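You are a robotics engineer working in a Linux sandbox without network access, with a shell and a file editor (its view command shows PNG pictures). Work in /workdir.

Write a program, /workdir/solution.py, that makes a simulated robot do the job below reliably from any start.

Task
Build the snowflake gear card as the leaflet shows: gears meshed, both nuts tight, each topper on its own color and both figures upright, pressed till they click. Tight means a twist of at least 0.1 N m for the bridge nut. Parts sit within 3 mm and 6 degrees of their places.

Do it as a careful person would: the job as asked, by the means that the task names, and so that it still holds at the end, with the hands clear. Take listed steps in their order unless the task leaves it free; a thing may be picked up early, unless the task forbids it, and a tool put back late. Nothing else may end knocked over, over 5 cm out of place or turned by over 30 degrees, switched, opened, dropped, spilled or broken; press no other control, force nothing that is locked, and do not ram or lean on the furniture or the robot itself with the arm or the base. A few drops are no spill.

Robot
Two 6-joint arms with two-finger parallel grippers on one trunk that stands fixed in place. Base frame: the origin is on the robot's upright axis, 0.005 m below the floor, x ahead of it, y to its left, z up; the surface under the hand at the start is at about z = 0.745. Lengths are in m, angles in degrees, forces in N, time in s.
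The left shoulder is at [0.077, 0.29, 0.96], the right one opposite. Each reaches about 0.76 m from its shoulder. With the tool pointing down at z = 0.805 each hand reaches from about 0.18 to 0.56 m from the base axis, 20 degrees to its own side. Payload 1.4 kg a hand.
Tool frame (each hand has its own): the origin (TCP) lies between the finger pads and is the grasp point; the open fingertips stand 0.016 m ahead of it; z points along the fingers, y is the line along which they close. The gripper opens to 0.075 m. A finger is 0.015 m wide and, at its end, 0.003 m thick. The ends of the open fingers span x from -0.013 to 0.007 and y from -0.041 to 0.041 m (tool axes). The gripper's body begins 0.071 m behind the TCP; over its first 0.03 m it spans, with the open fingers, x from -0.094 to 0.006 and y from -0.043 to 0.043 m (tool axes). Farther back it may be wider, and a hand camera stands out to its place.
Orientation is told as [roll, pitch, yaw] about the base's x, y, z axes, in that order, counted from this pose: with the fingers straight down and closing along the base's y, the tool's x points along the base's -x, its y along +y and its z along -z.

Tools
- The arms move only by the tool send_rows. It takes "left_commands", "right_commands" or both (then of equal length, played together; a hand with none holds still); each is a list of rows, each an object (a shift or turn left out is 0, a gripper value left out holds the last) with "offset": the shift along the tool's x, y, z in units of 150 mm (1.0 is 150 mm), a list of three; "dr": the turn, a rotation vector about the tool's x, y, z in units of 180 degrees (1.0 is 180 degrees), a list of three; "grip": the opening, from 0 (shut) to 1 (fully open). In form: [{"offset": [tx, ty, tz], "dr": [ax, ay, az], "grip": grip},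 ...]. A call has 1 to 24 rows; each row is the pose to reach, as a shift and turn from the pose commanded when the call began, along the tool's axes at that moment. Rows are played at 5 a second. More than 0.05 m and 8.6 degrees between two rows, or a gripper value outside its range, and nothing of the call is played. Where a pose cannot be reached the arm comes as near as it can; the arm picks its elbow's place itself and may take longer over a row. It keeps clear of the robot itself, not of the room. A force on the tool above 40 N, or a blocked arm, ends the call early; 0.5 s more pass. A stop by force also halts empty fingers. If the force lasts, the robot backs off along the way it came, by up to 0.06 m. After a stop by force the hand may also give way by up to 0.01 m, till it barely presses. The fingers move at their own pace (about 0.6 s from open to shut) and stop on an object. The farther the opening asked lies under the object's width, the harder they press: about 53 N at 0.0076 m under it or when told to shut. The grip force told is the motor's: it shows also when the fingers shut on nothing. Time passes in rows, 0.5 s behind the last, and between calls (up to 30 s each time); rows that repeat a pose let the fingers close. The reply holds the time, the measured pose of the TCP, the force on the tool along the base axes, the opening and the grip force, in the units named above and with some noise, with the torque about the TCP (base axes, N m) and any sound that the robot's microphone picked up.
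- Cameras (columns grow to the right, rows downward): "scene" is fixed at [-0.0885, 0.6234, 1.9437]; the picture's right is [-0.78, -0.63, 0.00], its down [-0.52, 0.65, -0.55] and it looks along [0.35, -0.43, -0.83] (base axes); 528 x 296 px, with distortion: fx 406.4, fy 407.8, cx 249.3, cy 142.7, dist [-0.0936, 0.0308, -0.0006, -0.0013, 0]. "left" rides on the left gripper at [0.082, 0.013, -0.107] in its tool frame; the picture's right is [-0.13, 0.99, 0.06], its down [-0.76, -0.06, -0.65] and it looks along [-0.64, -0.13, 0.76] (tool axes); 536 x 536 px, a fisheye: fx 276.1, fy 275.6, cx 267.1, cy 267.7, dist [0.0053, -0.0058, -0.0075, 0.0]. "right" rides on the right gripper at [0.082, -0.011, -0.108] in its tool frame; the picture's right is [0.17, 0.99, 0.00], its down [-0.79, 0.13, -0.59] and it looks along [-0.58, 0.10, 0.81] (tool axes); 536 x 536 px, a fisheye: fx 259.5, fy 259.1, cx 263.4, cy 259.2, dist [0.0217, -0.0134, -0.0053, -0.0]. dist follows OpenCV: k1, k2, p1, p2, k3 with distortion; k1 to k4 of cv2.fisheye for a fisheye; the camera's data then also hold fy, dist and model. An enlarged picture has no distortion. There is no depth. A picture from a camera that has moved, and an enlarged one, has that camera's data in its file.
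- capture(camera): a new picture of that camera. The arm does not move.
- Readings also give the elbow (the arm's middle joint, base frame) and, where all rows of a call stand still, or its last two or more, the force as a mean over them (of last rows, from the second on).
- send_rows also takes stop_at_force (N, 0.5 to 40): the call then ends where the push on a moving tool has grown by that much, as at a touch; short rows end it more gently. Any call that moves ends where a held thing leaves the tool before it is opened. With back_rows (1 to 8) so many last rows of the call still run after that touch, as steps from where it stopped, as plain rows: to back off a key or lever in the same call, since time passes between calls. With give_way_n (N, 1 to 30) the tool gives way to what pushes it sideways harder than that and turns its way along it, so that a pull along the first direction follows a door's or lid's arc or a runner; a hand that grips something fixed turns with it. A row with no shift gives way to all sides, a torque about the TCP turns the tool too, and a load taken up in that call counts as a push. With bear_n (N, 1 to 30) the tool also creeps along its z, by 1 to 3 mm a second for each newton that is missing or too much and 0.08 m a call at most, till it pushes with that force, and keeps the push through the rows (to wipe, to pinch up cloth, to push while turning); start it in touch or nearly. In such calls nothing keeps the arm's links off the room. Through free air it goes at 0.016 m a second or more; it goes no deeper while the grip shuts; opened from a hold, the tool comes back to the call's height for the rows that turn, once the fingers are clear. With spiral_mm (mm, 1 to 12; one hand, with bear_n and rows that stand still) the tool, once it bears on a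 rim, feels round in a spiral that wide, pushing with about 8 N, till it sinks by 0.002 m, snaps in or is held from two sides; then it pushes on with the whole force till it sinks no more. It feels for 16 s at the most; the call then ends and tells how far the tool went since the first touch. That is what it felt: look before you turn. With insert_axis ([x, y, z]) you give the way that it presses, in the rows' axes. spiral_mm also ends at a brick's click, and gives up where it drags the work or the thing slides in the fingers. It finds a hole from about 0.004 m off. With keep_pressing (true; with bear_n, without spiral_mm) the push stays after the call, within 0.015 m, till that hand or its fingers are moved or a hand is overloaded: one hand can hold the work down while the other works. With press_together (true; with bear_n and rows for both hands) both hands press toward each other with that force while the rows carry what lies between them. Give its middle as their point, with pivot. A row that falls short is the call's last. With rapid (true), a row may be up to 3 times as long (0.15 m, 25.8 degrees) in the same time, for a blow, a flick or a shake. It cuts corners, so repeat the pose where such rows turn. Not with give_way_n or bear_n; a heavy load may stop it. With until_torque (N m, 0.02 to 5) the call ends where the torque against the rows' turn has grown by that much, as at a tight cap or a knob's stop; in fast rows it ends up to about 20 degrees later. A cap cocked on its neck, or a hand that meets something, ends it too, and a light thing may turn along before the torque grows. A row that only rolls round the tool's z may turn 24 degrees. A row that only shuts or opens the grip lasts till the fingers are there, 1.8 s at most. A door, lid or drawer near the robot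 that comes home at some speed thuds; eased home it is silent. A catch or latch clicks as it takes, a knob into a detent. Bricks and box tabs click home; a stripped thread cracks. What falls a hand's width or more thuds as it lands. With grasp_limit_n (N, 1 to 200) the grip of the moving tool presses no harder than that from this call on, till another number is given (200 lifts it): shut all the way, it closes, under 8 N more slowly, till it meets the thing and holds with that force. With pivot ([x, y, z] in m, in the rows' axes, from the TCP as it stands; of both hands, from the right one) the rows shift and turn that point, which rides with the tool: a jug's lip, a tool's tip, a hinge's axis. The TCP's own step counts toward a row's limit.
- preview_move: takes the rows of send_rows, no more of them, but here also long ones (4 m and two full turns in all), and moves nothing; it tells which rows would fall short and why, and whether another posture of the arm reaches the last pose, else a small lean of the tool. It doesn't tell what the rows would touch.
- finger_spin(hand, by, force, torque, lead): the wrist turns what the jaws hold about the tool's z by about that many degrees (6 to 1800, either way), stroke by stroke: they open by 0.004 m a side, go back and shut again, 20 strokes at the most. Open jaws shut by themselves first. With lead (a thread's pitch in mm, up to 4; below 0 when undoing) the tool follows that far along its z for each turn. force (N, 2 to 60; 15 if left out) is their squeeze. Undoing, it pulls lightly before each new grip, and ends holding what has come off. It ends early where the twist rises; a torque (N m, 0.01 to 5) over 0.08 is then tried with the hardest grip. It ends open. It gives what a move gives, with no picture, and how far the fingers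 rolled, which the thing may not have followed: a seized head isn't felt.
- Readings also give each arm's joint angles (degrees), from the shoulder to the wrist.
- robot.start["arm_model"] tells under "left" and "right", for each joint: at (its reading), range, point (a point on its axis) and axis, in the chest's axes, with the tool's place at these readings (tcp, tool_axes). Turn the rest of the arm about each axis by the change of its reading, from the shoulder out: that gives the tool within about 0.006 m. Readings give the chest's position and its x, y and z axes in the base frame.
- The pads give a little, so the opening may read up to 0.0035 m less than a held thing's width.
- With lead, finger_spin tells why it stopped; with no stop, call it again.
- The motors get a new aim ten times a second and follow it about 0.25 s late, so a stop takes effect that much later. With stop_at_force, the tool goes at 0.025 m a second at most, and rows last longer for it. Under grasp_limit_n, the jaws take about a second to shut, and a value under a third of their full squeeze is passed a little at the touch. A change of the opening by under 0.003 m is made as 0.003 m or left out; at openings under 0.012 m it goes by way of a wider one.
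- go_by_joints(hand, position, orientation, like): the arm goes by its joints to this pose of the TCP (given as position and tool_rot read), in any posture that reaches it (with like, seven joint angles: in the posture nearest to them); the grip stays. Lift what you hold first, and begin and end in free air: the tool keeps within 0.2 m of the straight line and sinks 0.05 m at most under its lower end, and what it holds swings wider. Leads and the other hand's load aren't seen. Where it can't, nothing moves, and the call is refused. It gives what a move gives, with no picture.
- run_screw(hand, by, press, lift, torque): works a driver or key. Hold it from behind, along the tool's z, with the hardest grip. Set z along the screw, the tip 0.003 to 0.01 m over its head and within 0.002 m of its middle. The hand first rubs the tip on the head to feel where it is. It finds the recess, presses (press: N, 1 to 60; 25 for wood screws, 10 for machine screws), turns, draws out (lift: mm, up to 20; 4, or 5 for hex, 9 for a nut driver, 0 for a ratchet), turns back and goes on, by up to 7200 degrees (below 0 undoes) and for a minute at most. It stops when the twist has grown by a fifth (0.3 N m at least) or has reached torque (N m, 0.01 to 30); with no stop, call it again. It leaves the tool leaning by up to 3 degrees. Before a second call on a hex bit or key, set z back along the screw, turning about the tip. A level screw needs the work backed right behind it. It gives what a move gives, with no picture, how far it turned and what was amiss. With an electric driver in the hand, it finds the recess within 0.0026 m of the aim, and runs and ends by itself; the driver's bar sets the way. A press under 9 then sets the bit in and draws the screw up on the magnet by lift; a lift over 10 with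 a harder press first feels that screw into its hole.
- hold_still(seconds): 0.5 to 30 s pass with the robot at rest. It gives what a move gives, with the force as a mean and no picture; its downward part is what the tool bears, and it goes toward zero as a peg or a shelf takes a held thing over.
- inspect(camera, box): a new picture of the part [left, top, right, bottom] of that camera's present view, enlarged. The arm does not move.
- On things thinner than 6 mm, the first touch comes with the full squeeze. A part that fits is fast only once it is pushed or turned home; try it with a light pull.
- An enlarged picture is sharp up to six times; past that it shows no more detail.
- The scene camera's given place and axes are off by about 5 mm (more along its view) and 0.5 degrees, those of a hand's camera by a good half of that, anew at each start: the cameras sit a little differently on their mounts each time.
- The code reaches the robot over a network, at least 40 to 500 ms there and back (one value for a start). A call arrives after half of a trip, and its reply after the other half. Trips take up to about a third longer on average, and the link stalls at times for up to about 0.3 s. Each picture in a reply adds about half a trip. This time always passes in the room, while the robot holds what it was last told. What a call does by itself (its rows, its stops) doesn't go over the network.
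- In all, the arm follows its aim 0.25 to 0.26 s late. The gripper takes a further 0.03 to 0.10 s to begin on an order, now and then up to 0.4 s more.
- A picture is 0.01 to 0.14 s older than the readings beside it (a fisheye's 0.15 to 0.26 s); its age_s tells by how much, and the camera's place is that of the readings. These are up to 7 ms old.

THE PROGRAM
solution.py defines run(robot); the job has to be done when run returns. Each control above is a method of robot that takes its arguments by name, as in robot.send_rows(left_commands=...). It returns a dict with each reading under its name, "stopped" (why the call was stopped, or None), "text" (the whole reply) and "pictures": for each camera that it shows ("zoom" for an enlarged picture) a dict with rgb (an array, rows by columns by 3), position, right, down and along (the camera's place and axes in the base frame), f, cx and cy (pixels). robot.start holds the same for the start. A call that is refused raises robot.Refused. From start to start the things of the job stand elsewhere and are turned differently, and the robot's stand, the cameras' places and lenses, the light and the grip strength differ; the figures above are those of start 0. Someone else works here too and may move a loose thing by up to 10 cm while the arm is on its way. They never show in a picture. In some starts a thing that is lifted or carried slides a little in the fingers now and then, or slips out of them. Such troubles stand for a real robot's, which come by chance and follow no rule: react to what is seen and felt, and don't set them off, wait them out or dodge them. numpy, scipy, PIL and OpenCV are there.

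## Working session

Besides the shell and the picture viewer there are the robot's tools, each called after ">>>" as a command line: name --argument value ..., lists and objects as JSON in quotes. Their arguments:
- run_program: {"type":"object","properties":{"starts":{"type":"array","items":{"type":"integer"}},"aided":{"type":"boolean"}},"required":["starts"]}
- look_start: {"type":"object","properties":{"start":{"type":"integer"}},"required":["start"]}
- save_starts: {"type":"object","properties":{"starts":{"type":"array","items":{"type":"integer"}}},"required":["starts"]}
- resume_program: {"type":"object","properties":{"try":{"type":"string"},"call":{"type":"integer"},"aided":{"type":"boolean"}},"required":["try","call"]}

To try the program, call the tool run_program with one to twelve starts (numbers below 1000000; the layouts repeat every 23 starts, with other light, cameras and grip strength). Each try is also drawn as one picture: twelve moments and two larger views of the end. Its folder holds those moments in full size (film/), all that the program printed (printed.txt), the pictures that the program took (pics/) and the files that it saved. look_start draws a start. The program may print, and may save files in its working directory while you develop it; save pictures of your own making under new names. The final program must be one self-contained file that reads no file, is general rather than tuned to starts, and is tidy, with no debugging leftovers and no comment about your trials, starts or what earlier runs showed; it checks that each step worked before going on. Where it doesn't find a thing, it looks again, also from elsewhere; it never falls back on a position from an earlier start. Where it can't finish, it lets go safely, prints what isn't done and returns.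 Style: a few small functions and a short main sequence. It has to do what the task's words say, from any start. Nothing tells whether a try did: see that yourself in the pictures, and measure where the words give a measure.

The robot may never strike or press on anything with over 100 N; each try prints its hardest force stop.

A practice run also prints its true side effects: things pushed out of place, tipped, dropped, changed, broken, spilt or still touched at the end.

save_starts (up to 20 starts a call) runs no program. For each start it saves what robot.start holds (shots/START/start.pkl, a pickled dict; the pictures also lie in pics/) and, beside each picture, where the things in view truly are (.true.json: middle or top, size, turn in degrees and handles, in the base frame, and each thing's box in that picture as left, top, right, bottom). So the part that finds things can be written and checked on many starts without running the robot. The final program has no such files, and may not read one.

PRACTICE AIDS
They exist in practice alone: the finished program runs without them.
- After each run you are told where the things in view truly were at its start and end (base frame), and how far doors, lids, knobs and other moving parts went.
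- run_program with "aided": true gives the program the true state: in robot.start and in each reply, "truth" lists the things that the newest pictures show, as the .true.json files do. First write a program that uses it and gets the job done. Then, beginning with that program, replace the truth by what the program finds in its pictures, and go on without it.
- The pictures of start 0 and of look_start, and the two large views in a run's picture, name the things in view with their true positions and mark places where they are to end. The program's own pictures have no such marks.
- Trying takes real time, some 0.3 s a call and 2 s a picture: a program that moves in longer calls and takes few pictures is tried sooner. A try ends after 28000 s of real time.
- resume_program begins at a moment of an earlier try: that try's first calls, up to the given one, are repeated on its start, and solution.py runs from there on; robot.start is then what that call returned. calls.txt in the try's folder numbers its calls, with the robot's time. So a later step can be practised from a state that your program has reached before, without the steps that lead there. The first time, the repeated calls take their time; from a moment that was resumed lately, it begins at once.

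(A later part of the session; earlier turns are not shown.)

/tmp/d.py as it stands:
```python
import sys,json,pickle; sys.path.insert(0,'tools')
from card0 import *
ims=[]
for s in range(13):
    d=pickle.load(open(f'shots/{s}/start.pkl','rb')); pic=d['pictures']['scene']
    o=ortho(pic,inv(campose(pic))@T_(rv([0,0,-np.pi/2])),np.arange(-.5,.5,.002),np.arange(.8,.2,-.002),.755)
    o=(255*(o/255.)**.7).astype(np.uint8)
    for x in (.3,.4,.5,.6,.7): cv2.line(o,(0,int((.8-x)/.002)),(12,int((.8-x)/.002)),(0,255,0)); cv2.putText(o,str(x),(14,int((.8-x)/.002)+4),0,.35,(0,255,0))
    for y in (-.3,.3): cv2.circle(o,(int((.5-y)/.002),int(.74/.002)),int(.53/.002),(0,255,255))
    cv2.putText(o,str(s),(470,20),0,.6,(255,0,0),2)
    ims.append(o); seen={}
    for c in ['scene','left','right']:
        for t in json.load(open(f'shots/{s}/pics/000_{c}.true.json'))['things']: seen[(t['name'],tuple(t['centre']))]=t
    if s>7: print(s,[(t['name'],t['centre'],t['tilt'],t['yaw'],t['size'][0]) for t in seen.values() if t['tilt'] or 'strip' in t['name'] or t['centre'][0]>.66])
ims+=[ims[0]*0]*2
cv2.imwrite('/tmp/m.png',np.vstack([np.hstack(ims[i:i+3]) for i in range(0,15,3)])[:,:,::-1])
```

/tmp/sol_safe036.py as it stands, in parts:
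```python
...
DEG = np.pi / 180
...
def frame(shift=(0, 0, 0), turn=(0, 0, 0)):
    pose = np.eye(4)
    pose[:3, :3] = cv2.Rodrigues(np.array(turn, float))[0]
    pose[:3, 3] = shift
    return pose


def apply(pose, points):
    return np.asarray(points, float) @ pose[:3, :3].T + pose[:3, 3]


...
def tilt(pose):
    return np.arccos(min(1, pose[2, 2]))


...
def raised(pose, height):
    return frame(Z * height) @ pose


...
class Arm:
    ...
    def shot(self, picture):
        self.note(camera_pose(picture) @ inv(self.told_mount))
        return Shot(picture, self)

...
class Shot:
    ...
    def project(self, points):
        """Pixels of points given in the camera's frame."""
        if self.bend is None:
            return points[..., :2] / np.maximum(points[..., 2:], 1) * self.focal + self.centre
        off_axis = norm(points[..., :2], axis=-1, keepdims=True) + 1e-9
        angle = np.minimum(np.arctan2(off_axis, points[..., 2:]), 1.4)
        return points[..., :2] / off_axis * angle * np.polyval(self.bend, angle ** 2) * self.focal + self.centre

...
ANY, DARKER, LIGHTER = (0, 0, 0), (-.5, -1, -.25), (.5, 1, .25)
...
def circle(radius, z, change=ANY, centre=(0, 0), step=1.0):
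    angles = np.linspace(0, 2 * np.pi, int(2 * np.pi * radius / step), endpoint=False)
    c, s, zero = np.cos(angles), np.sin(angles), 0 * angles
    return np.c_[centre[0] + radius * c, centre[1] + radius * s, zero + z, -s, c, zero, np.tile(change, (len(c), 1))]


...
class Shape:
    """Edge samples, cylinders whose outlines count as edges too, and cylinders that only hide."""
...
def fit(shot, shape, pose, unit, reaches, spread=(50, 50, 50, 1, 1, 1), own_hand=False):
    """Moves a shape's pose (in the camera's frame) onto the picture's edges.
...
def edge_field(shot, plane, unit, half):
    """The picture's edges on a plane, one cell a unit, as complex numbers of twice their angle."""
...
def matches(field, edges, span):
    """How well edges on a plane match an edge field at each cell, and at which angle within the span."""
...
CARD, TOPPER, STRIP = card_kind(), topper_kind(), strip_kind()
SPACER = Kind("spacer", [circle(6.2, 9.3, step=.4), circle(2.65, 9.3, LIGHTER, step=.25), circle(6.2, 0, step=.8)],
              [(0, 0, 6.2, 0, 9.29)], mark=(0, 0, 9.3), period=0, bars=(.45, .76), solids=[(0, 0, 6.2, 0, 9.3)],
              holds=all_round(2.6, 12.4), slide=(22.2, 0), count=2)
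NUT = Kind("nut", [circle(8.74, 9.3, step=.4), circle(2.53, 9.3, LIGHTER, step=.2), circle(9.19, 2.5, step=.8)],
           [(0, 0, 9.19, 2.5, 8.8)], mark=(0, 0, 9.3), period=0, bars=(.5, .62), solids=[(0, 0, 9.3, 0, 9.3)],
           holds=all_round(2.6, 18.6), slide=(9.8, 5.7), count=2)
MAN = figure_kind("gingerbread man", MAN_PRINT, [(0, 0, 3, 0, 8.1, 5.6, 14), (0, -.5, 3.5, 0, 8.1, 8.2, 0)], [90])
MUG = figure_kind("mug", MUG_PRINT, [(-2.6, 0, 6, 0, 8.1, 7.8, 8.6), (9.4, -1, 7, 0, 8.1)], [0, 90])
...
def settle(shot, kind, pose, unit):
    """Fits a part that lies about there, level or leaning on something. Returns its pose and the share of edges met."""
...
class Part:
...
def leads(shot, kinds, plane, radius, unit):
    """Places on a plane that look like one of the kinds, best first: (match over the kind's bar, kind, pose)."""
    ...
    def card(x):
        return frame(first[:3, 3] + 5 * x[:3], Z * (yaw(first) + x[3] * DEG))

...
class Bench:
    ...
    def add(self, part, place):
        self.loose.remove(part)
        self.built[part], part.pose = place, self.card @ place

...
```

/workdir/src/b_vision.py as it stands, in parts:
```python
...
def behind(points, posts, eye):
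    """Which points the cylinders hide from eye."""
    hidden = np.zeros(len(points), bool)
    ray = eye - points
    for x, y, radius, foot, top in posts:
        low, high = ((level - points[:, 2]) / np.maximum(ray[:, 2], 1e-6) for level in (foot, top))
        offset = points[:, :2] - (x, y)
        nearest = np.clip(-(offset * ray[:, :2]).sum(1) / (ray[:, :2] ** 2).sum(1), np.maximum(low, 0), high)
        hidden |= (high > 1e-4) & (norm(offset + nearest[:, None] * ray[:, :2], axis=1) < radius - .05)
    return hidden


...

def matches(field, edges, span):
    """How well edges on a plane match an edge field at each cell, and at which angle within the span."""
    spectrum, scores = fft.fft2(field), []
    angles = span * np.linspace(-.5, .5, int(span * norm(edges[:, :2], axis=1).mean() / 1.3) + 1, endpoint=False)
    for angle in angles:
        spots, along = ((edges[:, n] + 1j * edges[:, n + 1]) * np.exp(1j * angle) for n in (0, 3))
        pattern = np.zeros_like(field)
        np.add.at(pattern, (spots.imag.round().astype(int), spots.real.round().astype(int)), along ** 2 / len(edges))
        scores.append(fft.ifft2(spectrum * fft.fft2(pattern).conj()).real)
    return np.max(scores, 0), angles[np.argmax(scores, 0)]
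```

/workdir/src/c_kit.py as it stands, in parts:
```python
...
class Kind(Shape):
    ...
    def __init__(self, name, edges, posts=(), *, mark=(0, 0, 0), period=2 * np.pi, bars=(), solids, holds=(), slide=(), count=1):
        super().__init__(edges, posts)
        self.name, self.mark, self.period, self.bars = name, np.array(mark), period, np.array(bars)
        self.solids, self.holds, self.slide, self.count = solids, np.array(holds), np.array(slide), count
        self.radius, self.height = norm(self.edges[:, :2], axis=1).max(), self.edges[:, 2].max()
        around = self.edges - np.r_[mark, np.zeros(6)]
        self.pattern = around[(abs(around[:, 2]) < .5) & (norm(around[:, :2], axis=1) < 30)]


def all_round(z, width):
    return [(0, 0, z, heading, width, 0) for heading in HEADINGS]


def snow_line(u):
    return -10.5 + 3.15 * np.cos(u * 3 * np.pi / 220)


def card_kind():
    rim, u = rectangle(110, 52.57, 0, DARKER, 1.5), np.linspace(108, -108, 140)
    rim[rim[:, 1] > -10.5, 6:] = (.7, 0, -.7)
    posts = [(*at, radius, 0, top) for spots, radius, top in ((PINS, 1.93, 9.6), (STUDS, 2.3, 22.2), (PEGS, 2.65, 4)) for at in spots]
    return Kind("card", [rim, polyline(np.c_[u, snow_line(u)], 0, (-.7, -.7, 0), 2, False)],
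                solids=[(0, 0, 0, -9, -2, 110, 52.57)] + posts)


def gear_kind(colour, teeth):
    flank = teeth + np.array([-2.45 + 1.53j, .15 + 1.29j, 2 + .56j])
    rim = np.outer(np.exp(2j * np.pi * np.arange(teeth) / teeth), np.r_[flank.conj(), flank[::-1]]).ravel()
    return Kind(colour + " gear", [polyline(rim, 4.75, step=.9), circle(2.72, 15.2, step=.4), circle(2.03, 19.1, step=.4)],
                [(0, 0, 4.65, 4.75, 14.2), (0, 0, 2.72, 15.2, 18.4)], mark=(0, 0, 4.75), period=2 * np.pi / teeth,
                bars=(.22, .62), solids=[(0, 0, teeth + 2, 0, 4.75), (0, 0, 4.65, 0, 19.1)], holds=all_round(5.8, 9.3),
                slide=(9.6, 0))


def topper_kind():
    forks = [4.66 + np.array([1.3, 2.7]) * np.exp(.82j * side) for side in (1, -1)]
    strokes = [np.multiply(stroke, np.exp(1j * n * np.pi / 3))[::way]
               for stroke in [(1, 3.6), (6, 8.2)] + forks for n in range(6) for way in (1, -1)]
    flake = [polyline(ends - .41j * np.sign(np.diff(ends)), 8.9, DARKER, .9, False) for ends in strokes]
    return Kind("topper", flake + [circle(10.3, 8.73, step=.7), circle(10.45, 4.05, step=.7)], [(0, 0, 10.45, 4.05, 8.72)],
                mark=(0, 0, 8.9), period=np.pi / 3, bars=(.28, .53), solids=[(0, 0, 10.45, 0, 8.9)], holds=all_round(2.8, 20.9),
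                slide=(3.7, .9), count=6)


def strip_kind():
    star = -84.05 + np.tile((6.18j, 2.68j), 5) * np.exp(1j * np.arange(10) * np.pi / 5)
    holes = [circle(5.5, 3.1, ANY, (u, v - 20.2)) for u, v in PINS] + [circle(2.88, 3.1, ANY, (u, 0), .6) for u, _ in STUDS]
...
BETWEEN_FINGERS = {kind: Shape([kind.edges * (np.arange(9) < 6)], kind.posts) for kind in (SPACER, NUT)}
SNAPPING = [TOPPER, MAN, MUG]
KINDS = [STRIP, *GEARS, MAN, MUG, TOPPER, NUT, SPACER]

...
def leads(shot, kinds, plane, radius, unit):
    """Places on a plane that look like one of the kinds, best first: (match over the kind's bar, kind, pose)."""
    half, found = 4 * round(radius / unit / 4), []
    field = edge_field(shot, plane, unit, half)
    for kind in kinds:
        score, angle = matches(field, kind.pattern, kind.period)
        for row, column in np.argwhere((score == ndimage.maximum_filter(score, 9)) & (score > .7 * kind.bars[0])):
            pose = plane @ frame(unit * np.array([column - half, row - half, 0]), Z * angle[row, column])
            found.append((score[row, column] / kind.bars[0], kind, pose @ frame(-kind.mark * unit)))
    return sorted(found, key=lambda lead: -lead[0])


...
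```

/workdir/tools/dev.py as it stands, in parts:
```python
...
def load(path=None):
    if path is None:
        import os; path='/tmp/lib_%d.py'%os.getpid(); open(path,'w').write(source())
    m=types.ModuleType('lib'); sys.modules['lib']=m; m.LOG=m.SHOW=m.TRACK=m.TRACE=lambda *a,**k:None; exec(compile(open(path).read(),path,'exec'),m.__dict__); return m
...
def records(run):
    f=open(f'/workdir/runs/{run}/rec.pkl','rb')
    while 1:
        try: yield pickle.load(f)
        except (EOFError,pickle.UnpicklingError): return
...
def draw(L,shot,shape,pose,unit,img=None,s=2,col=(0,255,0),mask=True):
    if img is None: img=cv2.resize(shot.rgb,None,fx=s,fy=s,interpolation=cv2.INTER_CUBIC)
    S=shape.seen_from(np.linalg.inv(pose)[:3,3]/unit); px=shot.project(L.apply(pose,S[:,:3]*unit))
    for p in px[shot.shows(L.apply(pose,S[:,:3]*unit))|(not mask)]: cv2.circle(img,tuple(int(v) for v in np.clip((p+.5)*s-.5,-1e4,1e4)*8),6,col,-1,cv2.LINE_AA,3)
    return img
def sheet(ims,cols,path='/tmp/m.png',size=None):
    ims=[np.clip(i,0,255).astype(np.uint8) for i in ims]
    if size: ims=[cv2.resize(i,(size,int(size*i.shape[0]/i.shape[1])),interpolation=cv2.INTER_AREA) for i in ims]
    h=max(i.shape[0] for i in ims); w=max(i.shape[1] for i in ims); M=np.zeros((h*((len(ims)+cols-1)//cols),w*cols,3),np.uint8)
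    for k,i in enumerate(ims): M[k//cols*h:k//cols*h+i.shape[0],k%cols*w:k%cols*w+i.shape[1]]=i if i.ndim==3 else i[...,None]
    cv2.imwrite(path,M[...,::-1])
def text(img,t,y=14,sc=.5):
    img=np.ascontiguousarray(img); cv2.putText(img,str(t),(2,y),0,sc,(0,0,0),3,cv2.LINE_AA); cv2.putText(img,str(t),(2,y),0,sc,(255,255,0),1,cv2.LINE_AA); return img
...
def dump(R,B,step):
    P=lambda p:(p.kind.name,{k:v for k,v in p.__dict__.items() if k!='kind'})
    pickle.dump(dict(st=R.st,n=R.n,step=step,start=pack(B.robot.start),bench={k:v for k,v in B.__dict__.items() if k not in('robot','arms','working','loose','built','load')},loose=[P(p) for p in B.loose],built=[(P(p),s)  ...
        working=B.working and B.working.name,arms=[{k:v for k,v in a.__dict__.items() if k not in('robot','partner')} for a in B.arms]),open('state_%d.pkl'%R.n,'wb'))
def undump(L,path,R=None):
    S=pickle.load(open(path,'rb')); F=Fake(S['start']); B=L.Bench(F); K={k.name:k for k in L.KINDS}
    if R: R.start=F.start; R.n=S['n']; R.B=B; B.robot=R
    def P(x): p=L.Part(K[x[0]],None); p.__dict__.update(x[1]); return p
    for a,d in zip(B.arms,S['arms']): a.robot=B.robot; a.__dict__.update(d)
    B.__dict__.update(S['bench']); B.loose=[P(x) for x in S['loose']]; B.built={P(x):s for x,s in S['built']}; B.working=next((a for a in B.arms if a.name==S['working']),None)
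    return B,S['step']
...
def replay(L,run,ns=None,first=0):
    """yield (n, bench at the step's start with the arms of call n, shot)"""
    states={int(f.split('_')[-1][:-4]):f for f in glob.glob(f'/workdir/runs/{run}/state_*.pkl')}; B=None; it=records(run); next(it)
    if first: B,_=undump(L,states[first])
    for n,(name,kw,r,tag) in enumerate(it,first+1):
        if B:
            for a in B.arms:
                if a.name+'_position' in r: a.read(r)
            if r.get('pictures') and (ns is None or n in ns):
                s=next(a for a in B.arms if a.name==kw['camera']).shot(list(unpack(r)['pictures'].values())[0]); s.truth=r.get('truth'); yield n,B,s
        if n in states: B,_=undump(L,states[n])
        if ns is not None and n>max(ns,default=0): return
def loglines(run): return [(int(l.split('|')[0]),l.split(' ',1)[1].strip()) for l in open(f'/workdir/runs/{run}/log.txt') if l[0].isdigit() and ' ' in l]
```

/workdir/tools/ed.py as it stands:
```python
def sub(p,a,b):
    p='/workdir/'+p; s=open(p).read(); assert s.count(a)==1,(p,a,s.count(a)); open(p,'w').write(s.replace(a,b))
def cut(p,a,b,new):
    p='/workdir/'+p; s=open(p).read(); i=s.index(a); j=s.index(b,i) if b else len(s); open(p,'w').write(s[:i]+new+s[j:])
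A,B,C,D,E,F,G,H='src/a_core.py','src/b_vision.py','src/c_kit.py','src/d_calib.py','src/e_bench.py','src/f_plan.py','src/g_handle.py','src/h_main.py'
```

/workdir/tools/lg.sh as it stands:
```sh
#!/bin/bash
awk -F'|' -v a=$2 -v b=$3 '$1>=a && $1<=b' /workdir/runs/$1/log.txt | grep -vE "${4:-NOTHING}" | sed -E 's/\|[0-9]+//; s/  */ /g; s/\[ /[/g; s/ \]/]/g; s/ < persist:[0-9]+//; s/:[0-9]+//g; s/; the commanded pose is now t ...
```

View /tmp/m.png

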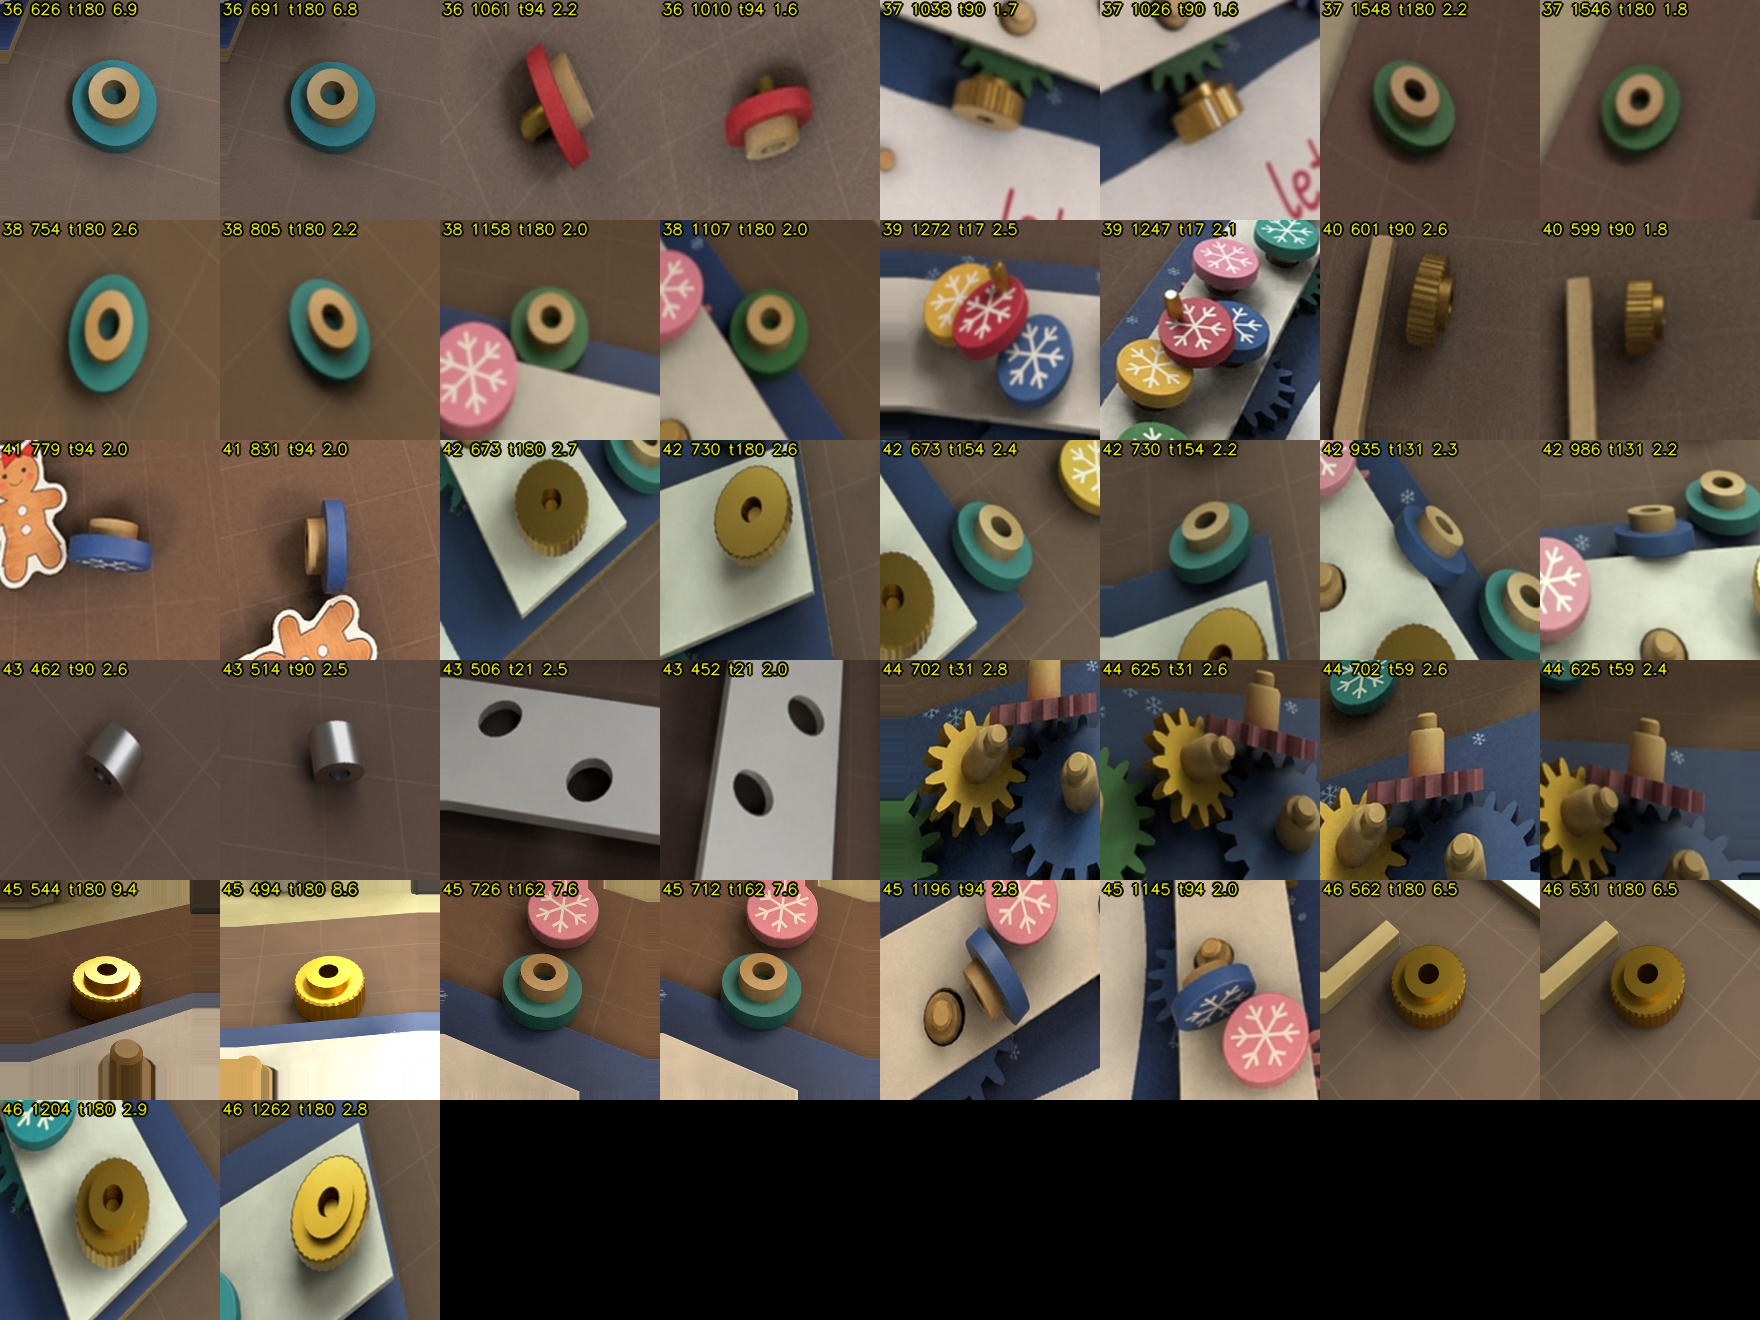

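```bash
cd /workdir; cat > /tmp/f4.py <<'E'
import sys; sys.path.insert(0,'/workdir/tools')
from dev import *
L=load()
for st,n0,nm in((36,1218,'mug'),(37,1731,'ginger'),(46,1149,'mug')):
    run=f'035_start{st}'; last=None
    for n,(name,kw,r,tag) in enumerate(records(run)):
        if n0-15<n<n0+180 and name in('inspect','capture'):
            for t in r.get('truth') or []:
                if nm in t['name'] and t!=last: print(st,n,t); last=t
E
python /tmp/f4.py | cut -c1-220; tools/lg.sh 035_start36 1218 1300 | head -20
```

```text
1218 DROP ('mug', None, 16) [-107.46 -105.26 56.93]
1221 TROUBLE 0 bad < follow < swing < swing < travel < carry < drop_carry < fetch < fit_part dropped
1230 card 0.98 1 [0.84 1.25 -0.13] tilt 0.1
1232 track 0.11 6 [-0.61 1.68 0.41] [2.13 -0.62 -0.91] tilt 0.0
1234 TROUBLE 1 sight < examine < clear_the_way < fit_part the part is not where it was
1242 card 0.98 1 [0.17 0.26 -0.] tilt 0.2
1292 SURVEY [('topper', 'pink'), ('topper', 'blue'), ('topper', 'teal'), ('topper', 'yellow'), ('topper', 'blue'), ('topper', 'blue'), ('topper', 'yel
```

```bash
cd /workdir; cat > /tmp/f5.py <<'E'
import sys; sys.path.insert(0,'/workdir/tools')
from dev import *
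L=load(); ims=[]
for st,n0 in((36,1218),(37,1731),(46,1149)):
    run=f'035_start{st}'; n1=next(n for n,l in loglines(run) if n>n0+5 and 'TROUBLE' in l)
    for n,B,s in replay(L,run,{n1-4,n1}): ims.append(text(s.rgb[::-1,::-1],f'{st} {n}'))
sheet(ims[::2]+ims[1::2],3,size=560)
E
python /tmp/f5.py
```

```text
(no output)
```

View /tmp/m.png

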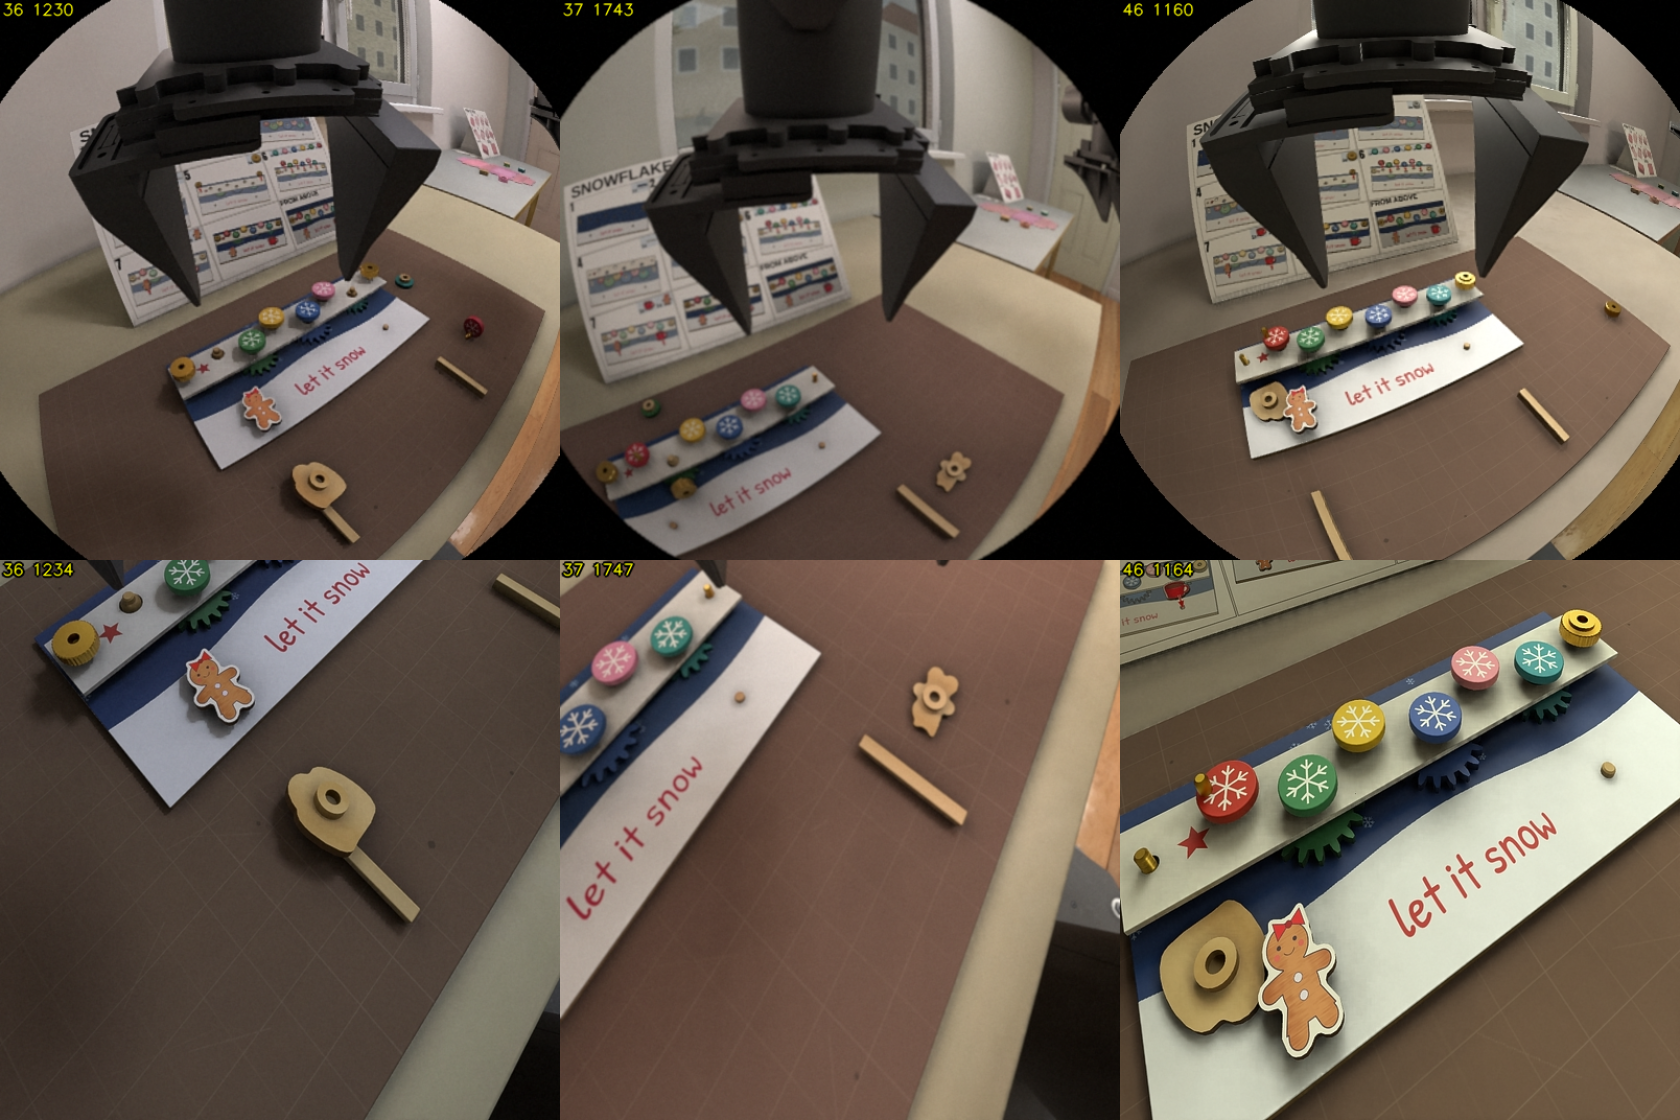

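```bash
cd /workdir; cat > /tmp/e.py <<'E'
import sys; sys.path.insert(0,'/workdir/tools')
from ed import *
sub(B,'''        low, high = ((level - points[:, 2]) / np.maximum(ray[:, 2], 1e-6) for level in (foot, top))
''','''        low, high = np.sort([(level - points[:, 2]) / (ray[:, 2] + 1e-9) for level in (foot, top)], 0)
''')
cut(B,'def matches(','',"""def matches(field, outline, angles):
    \"\"\"How well an outline (a function of its turn) matches an edge field at each cell, and at which of the angles.\"\"\"
    spectrum, scores = fft.fft2(field), []
    for angle in angles:
        edges = outline(angle)
        spots, along = ((edges[:, n] + 1j * edges[:, n + 1]) * np.exp(1j * angle) for n in (0, 3))
        pattern = np.zeros_like(field)
        np.add.at(pattern, (spots.imag.round().astype(int), spots.real.round().astype(int)), along ** 2 / (abs(along) ** 2).sum())
        scores.append(fft.ifft2(spectrum * fft.fft2(pattern).conj()).real)
    return np.max(scores, 0), angles[np.argmax(scores, 0)]


""")
sub(C,'''        self.pattern = around[(abs(around[:, 2]) < .5) & (norm(around[:, :2], axis=1) < 30)]
''','''        self.pattern = around[(abs(around[:, 2]) < .5) & (norm(around[:, :2], axis=1) < 30)]
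        self.upright, self.fallen = self, []

    def outline(self, eye):
        """The edges that it is known by, laid onto the level of its mark as they are seen from eye."""
        return self.pattern


class Fallen(Kind):
    """A kind of part as it lies on its rim or its face. `righted` is the pose in which it is let go to drop back upright."""

    def __init__(self, upright, underside, on_face, bars):
        def tipped(angle):
            pose = frame(turn=-X * angle * DEG) @ frame(-Z * middle)
            return raised(pose, -apply(pose, underside.edges[:, :3])[:, 2].min())

        middle = (upright.height + (underside.posts[0][4] if upright is not SPACER else 0)) / 2
        self.underside, self.lie = underside, frame(Z * upright.height, X * np.pi) if on_face else tipped(90)
        self.righted = (raised(tipped(80), 8) if on_face else raised(tipped(20), 1)) @ inv(self.lie)
        radius, edges = upright.radius, self.laid(underside.edges)
        if on_face:
            solids = [(x, -y, *rest) for x, y, *rest in upright.solids]
            holds = upright.holds * (1, -1, .2, -1, 1, 1)
        else:
            solids = [(0, 0, 0, 0, 2 * radius, radius, upright.height / 2)]
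            holds = [(0, 0, radius - 3, heading, 2 * radius, 0) for heading in (np.pi / 2, -np.pi / 2)]
        super().__init__(upright.name + (" on its face" if on_face else " on its rim"), [edges], mark=(0, 0, 1.5 * radius if not on_face else upright.height),
                         period=0 if on_face and upright.period < np.pi else 2 * np.pi, bars=bars, solids=solids, holds=holds, slide=[0])
        self.upright = upright
        upright.fallen.append(self)

    def laid(self, samples):
        return np.c_[apply(self.lie, samples[:, :3]), samples[:, 3:6] @ self.lie[:3, :3].T, samples[:, 6:]]

    def seen_from(self, eye):
        return self.laid(self.underside.seen_from(apply(inv(self.lie), eye)))

    def outline(self, eye):
        samples = self.seen_from(eye + self.mark) - np.r_[self.mark, np.zeros(6)]
        return np.hstack([samples[:, n:n + 3] - np.outer(samples[:, n + 2], eye / eye[2]) for n in (0, 3)])
''')
sub(C,'''SNAPPING = [TOPPER, MAN, MUG]
''','''

def underside(hole, *posts, plate=()):
    rings = [circle(radius, z, step=.6) for _, _, radius, *ends in posts for z in ends]
    return Shape([*rings, circle(hole, 0, DARKER, step=.4), *plate], posts)


def back(kind):
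    border = kind.edges[kind.edges[:, 7] < 0]
    return [np.c_[border[:, :6] - (0, 0, 4, 0, 0, 0), np.zeros((len(border), 3))]]


for kind, shape, lies in [(TOPPER, underside(2.8, (0, 0, 6.1, 0, 4.05), *TOPPER.posts), (True, False)),
                          (NUT, underside(2.53, (0, 0, 5.2, 0, 2.5), *NUT.posts), (True, False)),
                          (SPACER, underside(2.65, *SPACER.posts), (False,)),
                          (MAN, underside(2.8, (0, 0, 6.1, 0, 4.1), plate=back(MAN)), (True,)),
                          (MUG, underside(2.8, (0, 0, 6.1, 0, 4.1), plate=back(MUG)), (True,))]:
    for lie in lies:
        Fallen(kind, shape, lie, (.3, .6))
SNAPPING = [TOPPER, MAN, MUG]
''')
sub(C,'''    field = edge_field(shot, plane, unit, half)
    for kind in kinds:
        score, angle = matches(field, kind.pattern, kind.period)
''','''    field, eye = edge_field(shot, plane, unit, half), (inv(plane) @ shot.pose)[:3, 3] / unit
    for kind in kinds:
        count = int(kind.period * norm(kind.pattern[:, :2], axis=1).mean() / 1.3) + 1
        score, angle = matches(field, lambda turn: kind.outline(apply(frame(turn=-Z * turn), eye)),
                               kind.period * np.linspace(-.5, .5, count, endpoint=False))
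''')
E
python /tmp/e.py
cat > /tmp/f6.py <<'E'
# collect shots of fallen parts once
import sys; sys.path.insert(0,'/workdir/tools')
from dev import *
L=load()
F=pickle.load(open('/tmp/fallen.pkl','rb')); out=[]
spans={}
for st in range(36,48):
    run=f'035_start{st}'; ll=loglines(run); drops=[(n,l) for n,l in ll if l.startswith('DROP')]
    for u in [n for n,l in ll if l.startswith('GIVEN')]:
        n,l=[d for d in drops if d[0]<u][-1]; spans.setdefault(run,[]).append((max(n,u-180),u,l.split("'")[1]))
for run,sp in spans.items():
    for n,B,s in replay(L,run,{n for a,b,_ in sp for n in range(a,b)}):
        if s.bend is not None: continue
        a,b,k=next(x for x in sp if x[0]<=n<x[1])
        out.append(dict(run=run,n=n,span=b,kind=k,rgb=cv2.imencode('.png',s.rgb)[1].tobytes(),d={k:v for k,v in s.__dict__.items() if k not in('arm','rgb')},arm=s.arm.name,state=max(int(f.split('_')[-1][:-4]) for f in glob.glob(f'/workdir/runs/{run}/state_*') if int(f.split('_')[-1][:-4])<n)))
pickle.dump(out,open('/tmp/fshots.pkl','wb')); print(len(out))
E
python /tmp/f6.py
cat > tools/fs.py <<'E'
from dev import *
def fshots(L,want=lambda d:True):
    Bs={}
    for d in pickle.load(open('/tmp/fshots.pkl','rb')):
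        if not want(d): continue
        key=(d['run'],d['state'])
        if key not in Bs: Bs={key:undump(L,'/workdir/runs/%s/state_%d.pkl'%key)[0]}
        B=Bs[key]; s=object.__new__(L.Shot); s.__dict__.update(d['d']); s.rgb=cv2.imdecode(np.frombuffer(d['rgb'],np.uint8),1); s.arm=next(a for a in B.arms if a.name==d['arm'])
        P=s.pose; ray=P[:3,:3]@np.r_[(np.array(s.rgb.shape[1::-1])/2-s.centre)/s.focal,1]
        yield d,B,s,P[:3,3]+ray*(B.card[2,3]+2-P[2,3])/ray[2]
E
cat > /tmp/f7.py <<'E'
import sys; sys.path.insert(0,'/workdir/tools')
from fs import *
L=load(); K={k.name:k for k in L.KINDS}; ims=[]
pick={(36,626):0,(45,726):0,(45,544):0,(46,562):0,(36,1234):0,(37,1747):0,(46,1164):0,(36,1061):1,(41,779):1,(40,601):1,(40,599):1,(43,462):0}
for d,B,s,pt in fshots(L,lambda d:(int(d['run'][9:]),d['n']) in pick):
    k=K[d['kind']].fallen[pick[int(d['run'][9:]),d['n']]]; t0=time.time()
    hints=L.leads(s,[k],L.frame(pt),135,B.unit); t1=time.time()
    fits=[(m,*L.settle(s,k,p,B.unit)) for m,_,p in hints[:3]]
    print(d['run'],d['n'],k.name,len(hints),'%.2f %.2f'%(t1-t0,time.time()-t1),[('%.2f %.2f t%.0f z%.1f'%(m*k.bars[0],sh,L.tilt(p)/L.DEG,p[2,3]-B.board[0][2,3])) for m,p,sh in fits])
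    if not fits: continue
    m,p,sh=max(fits,key=lambda f:f[2]); T=L.inv(s.pose)@p; c=L.apply(T,k.mark*B.unit*.6); sc=s.focal[0]/c[2]; z=max(1,round(7/sc))
    im=draw(L,s,k,T,B.unit,s=z); h=int(30*sc*z)
    ims.append(text(cv2.resize(cv2.getRectSubPix(im,(2*h,2*h),tuple(map(float,s.project(c)*z)))[::-1,::-1],(420,420)),f"{d['n']} {sh:.2f}"))
sheet(ims,4)
E
python /tmp/f7.py
```

```text
1256
035_start36 626 topper on its face 1 0.04 0.24 ['0.88 0.70 t1 z-0.8']
035_start36 1061 topper on its rim 48 0.07 0.53 ['0.59 0.57 t4 z-10.7', '0.53 0.61 t8 z-12.6', '0.51 0.50 t1 z-12.6']
035_start36 1234 mug on its face 12 0.05 0.53 ['0.52 0.69 t25 z3.8', '0.33 0.38 t17 z-2.2', '0.27 0.38 t14 z-1.4']
035_start37 1747 gingerbread man on its face 9 0.05 0.35 ['0.58 0.80 t3 z-2.2', '0.28 0.25 t0 z-2.0', '0.28 0.31 t0 z-2.3']
035_start40 599 nut on its rim 95 0.06 0.49 ['0.66 0.82 t5 z-10.6', '0.63 0.77 t6 z-10.9', '0.57 0.76 t5 z-10.8']
035_start40 601 nut on its rim 126 0.06 0.50 ['0.68 0.75 t17 z-11.3', '0.67 0.73 t16 z-11.5', '0.58 0.51 t15 z-9.4']
035_start41 779 topper on its rim 54 0.06 0.38 ['0.71 0.77 t4 z-10.3', '0.58 0.77 t30 z-11.1', '0.56 0.26 t2 z-13.6']
035_start43 462 spacer on its rim 54 0.05 0.40 ['0.57 0.52 t32 z-3.3', '0.57 0.40 t1 z-5.8', '0.55 0.45 t2 z-6.4']
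035_start45 544 nut on its face 1 0.03 0.26 ['0.67 0.41 t0 z-4.9']
035_start45 726 topper on its face 3 0.03 0.49 ['0.61 0.65 t17 z3.6', '0.30 0.55 t1 z2.7', '0.27 0.22 t4 z-5.8']
035_start46 562 nut on its face 1 0.03 0.22 ['0.73 0.58 t0 z1.0']
035_start46 1164 mug on its face 34 0.04 0.51 ['0.63 0.73 t4 z3.2', '0.39 0.37 t4 z-1.4', '0.37 0.36 t3 z-1.6']
```

View /tmp/m.png

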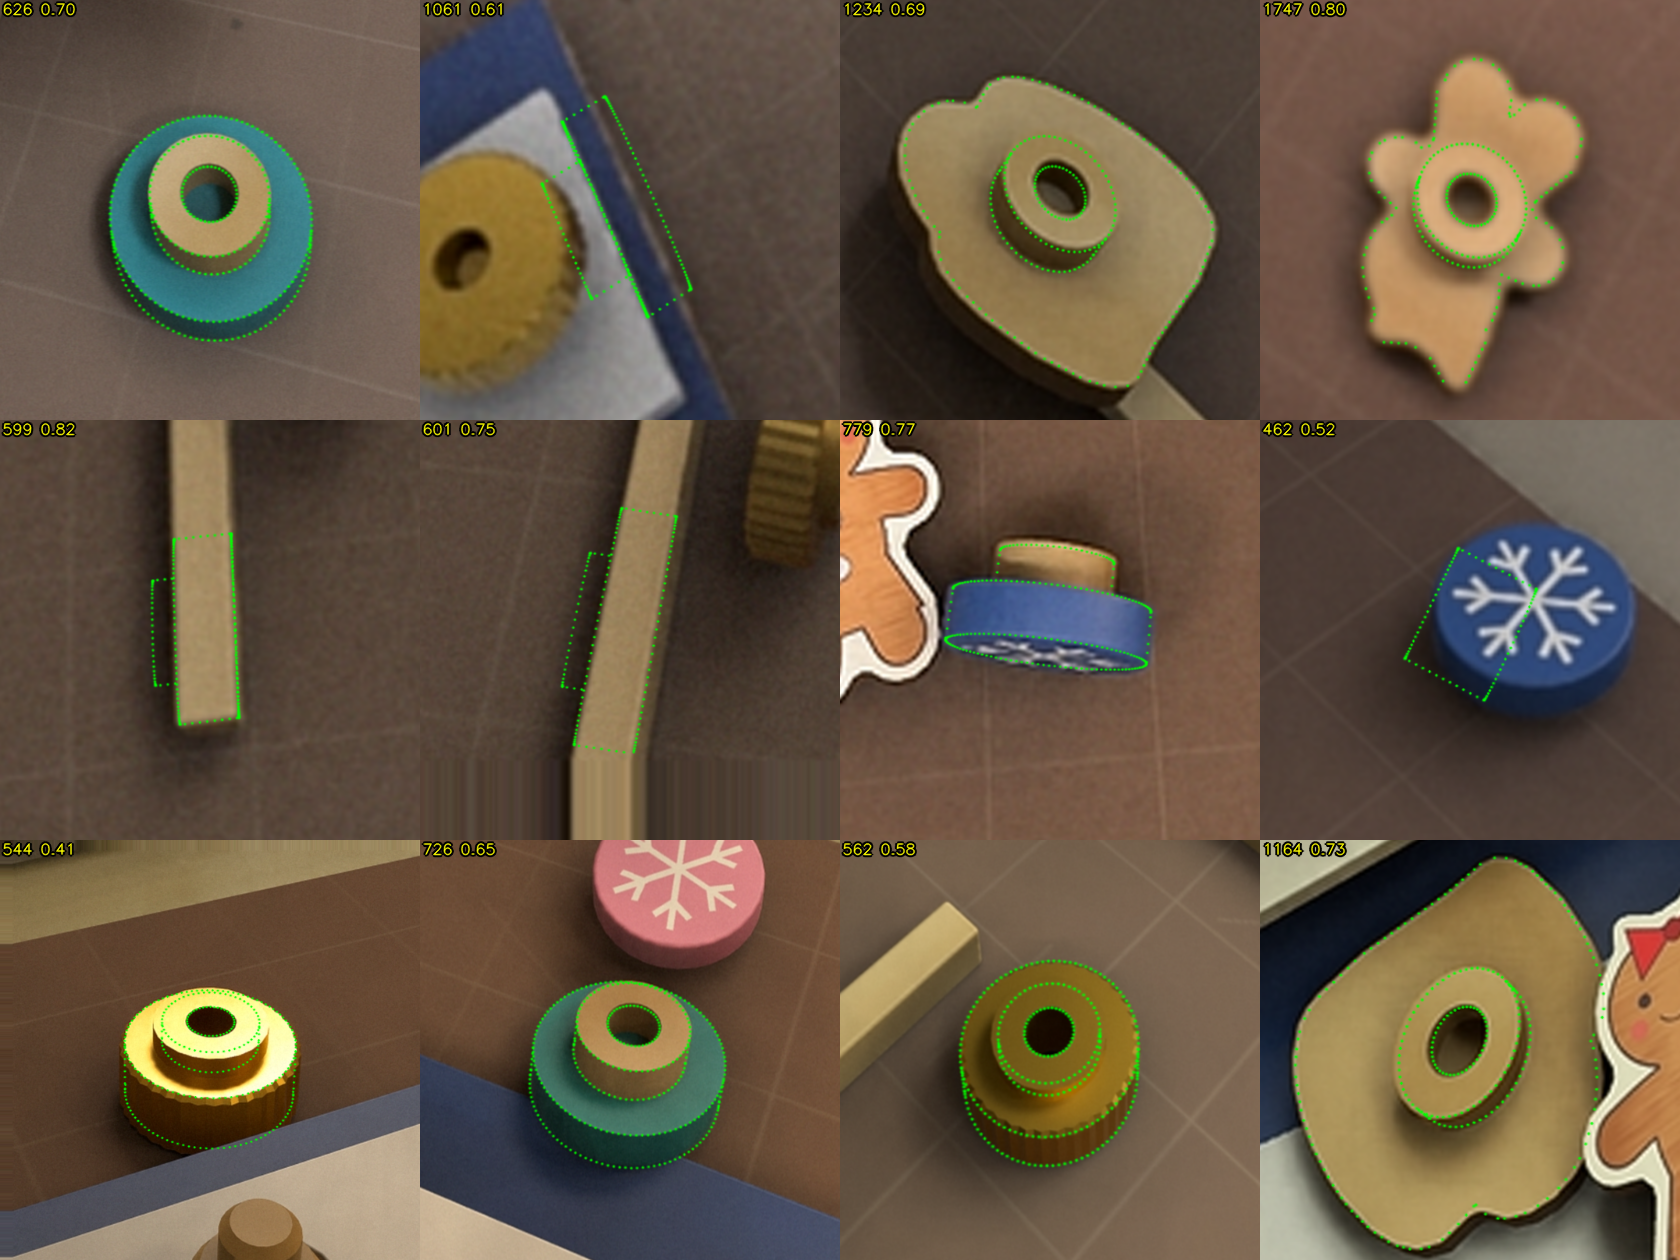

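```bash
cd /workdir; cat > /tmp/f8.py <<'E'
import sys; sys.path.insert(0,'/workdir/tools')
from fs import *
L=load(); K={k.name:k for k in L.KINDS}
pick={(36,626),(36,691),(45,726),(45,712),(45,544),(45,494),(46,562),(46,531),(36,1234),(37,1747),(46,1164)}
S={}
for d,B,s,pt in fshots(L,lambda d:(int(d['run'][9:]),d['n']) in pick):
    k=K[d['kind']].fallen[0]; p,sh=L.settle(s,k,L.leads(s,[k],L.frame(pt),135,B.unit)[0][2],B.unit)
    S.setdefault('fig' if k.upright in(L.MAN,L.MUG) else d['kind'],[]).append((s,k,p,B.unit))
for name,x0 in (('topper',[2.7,6,4.05,10.45,8.72]),('nut',[2.53,5.6,2.8,9.19,8.8]),('fig',[2.8,5.8,4.1])):
    def score(x):
        out=[]
        for s,k,p,u in S[name]:
            k.underside=L.underside(x[0],(0,0,x[1],0,x[2]),*([(0,0,x[3],x[2],x[4])] if len(x)>3 else []),plate=L.back(k.upright) if len(x)==3 else ())
            out.append(L.fit(s,k,L.inv(s.pose)@p,u,(8,5,3,2,2),(4,4,3,.1,.1,.1))[1])
        return out
    x=np.array(x0,float); best=np.mean(score(x))
    for step in (.2,.2,.1,.1,.05):
        for i in range(len(x)):
            for sg in(1,-1):
                y=x.copy(); y[i]+=sg*step; v=np.mean(score(y))
                if v>best: x,best=y,v
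    print(name,x,np.array(score(x)))
E
python /tmp/f8.py
```

```text
topper [ 2.9   6.2   4.25 10.45  8.57] [0.95 0.95 0.97 0.97]
nut [2.58 5.8  2.8  9.19 9.  ] [0.64 0.43 0.79 0.77]
fig [2.95 6.2  3.65] [0.82 0.81 0.88]
```

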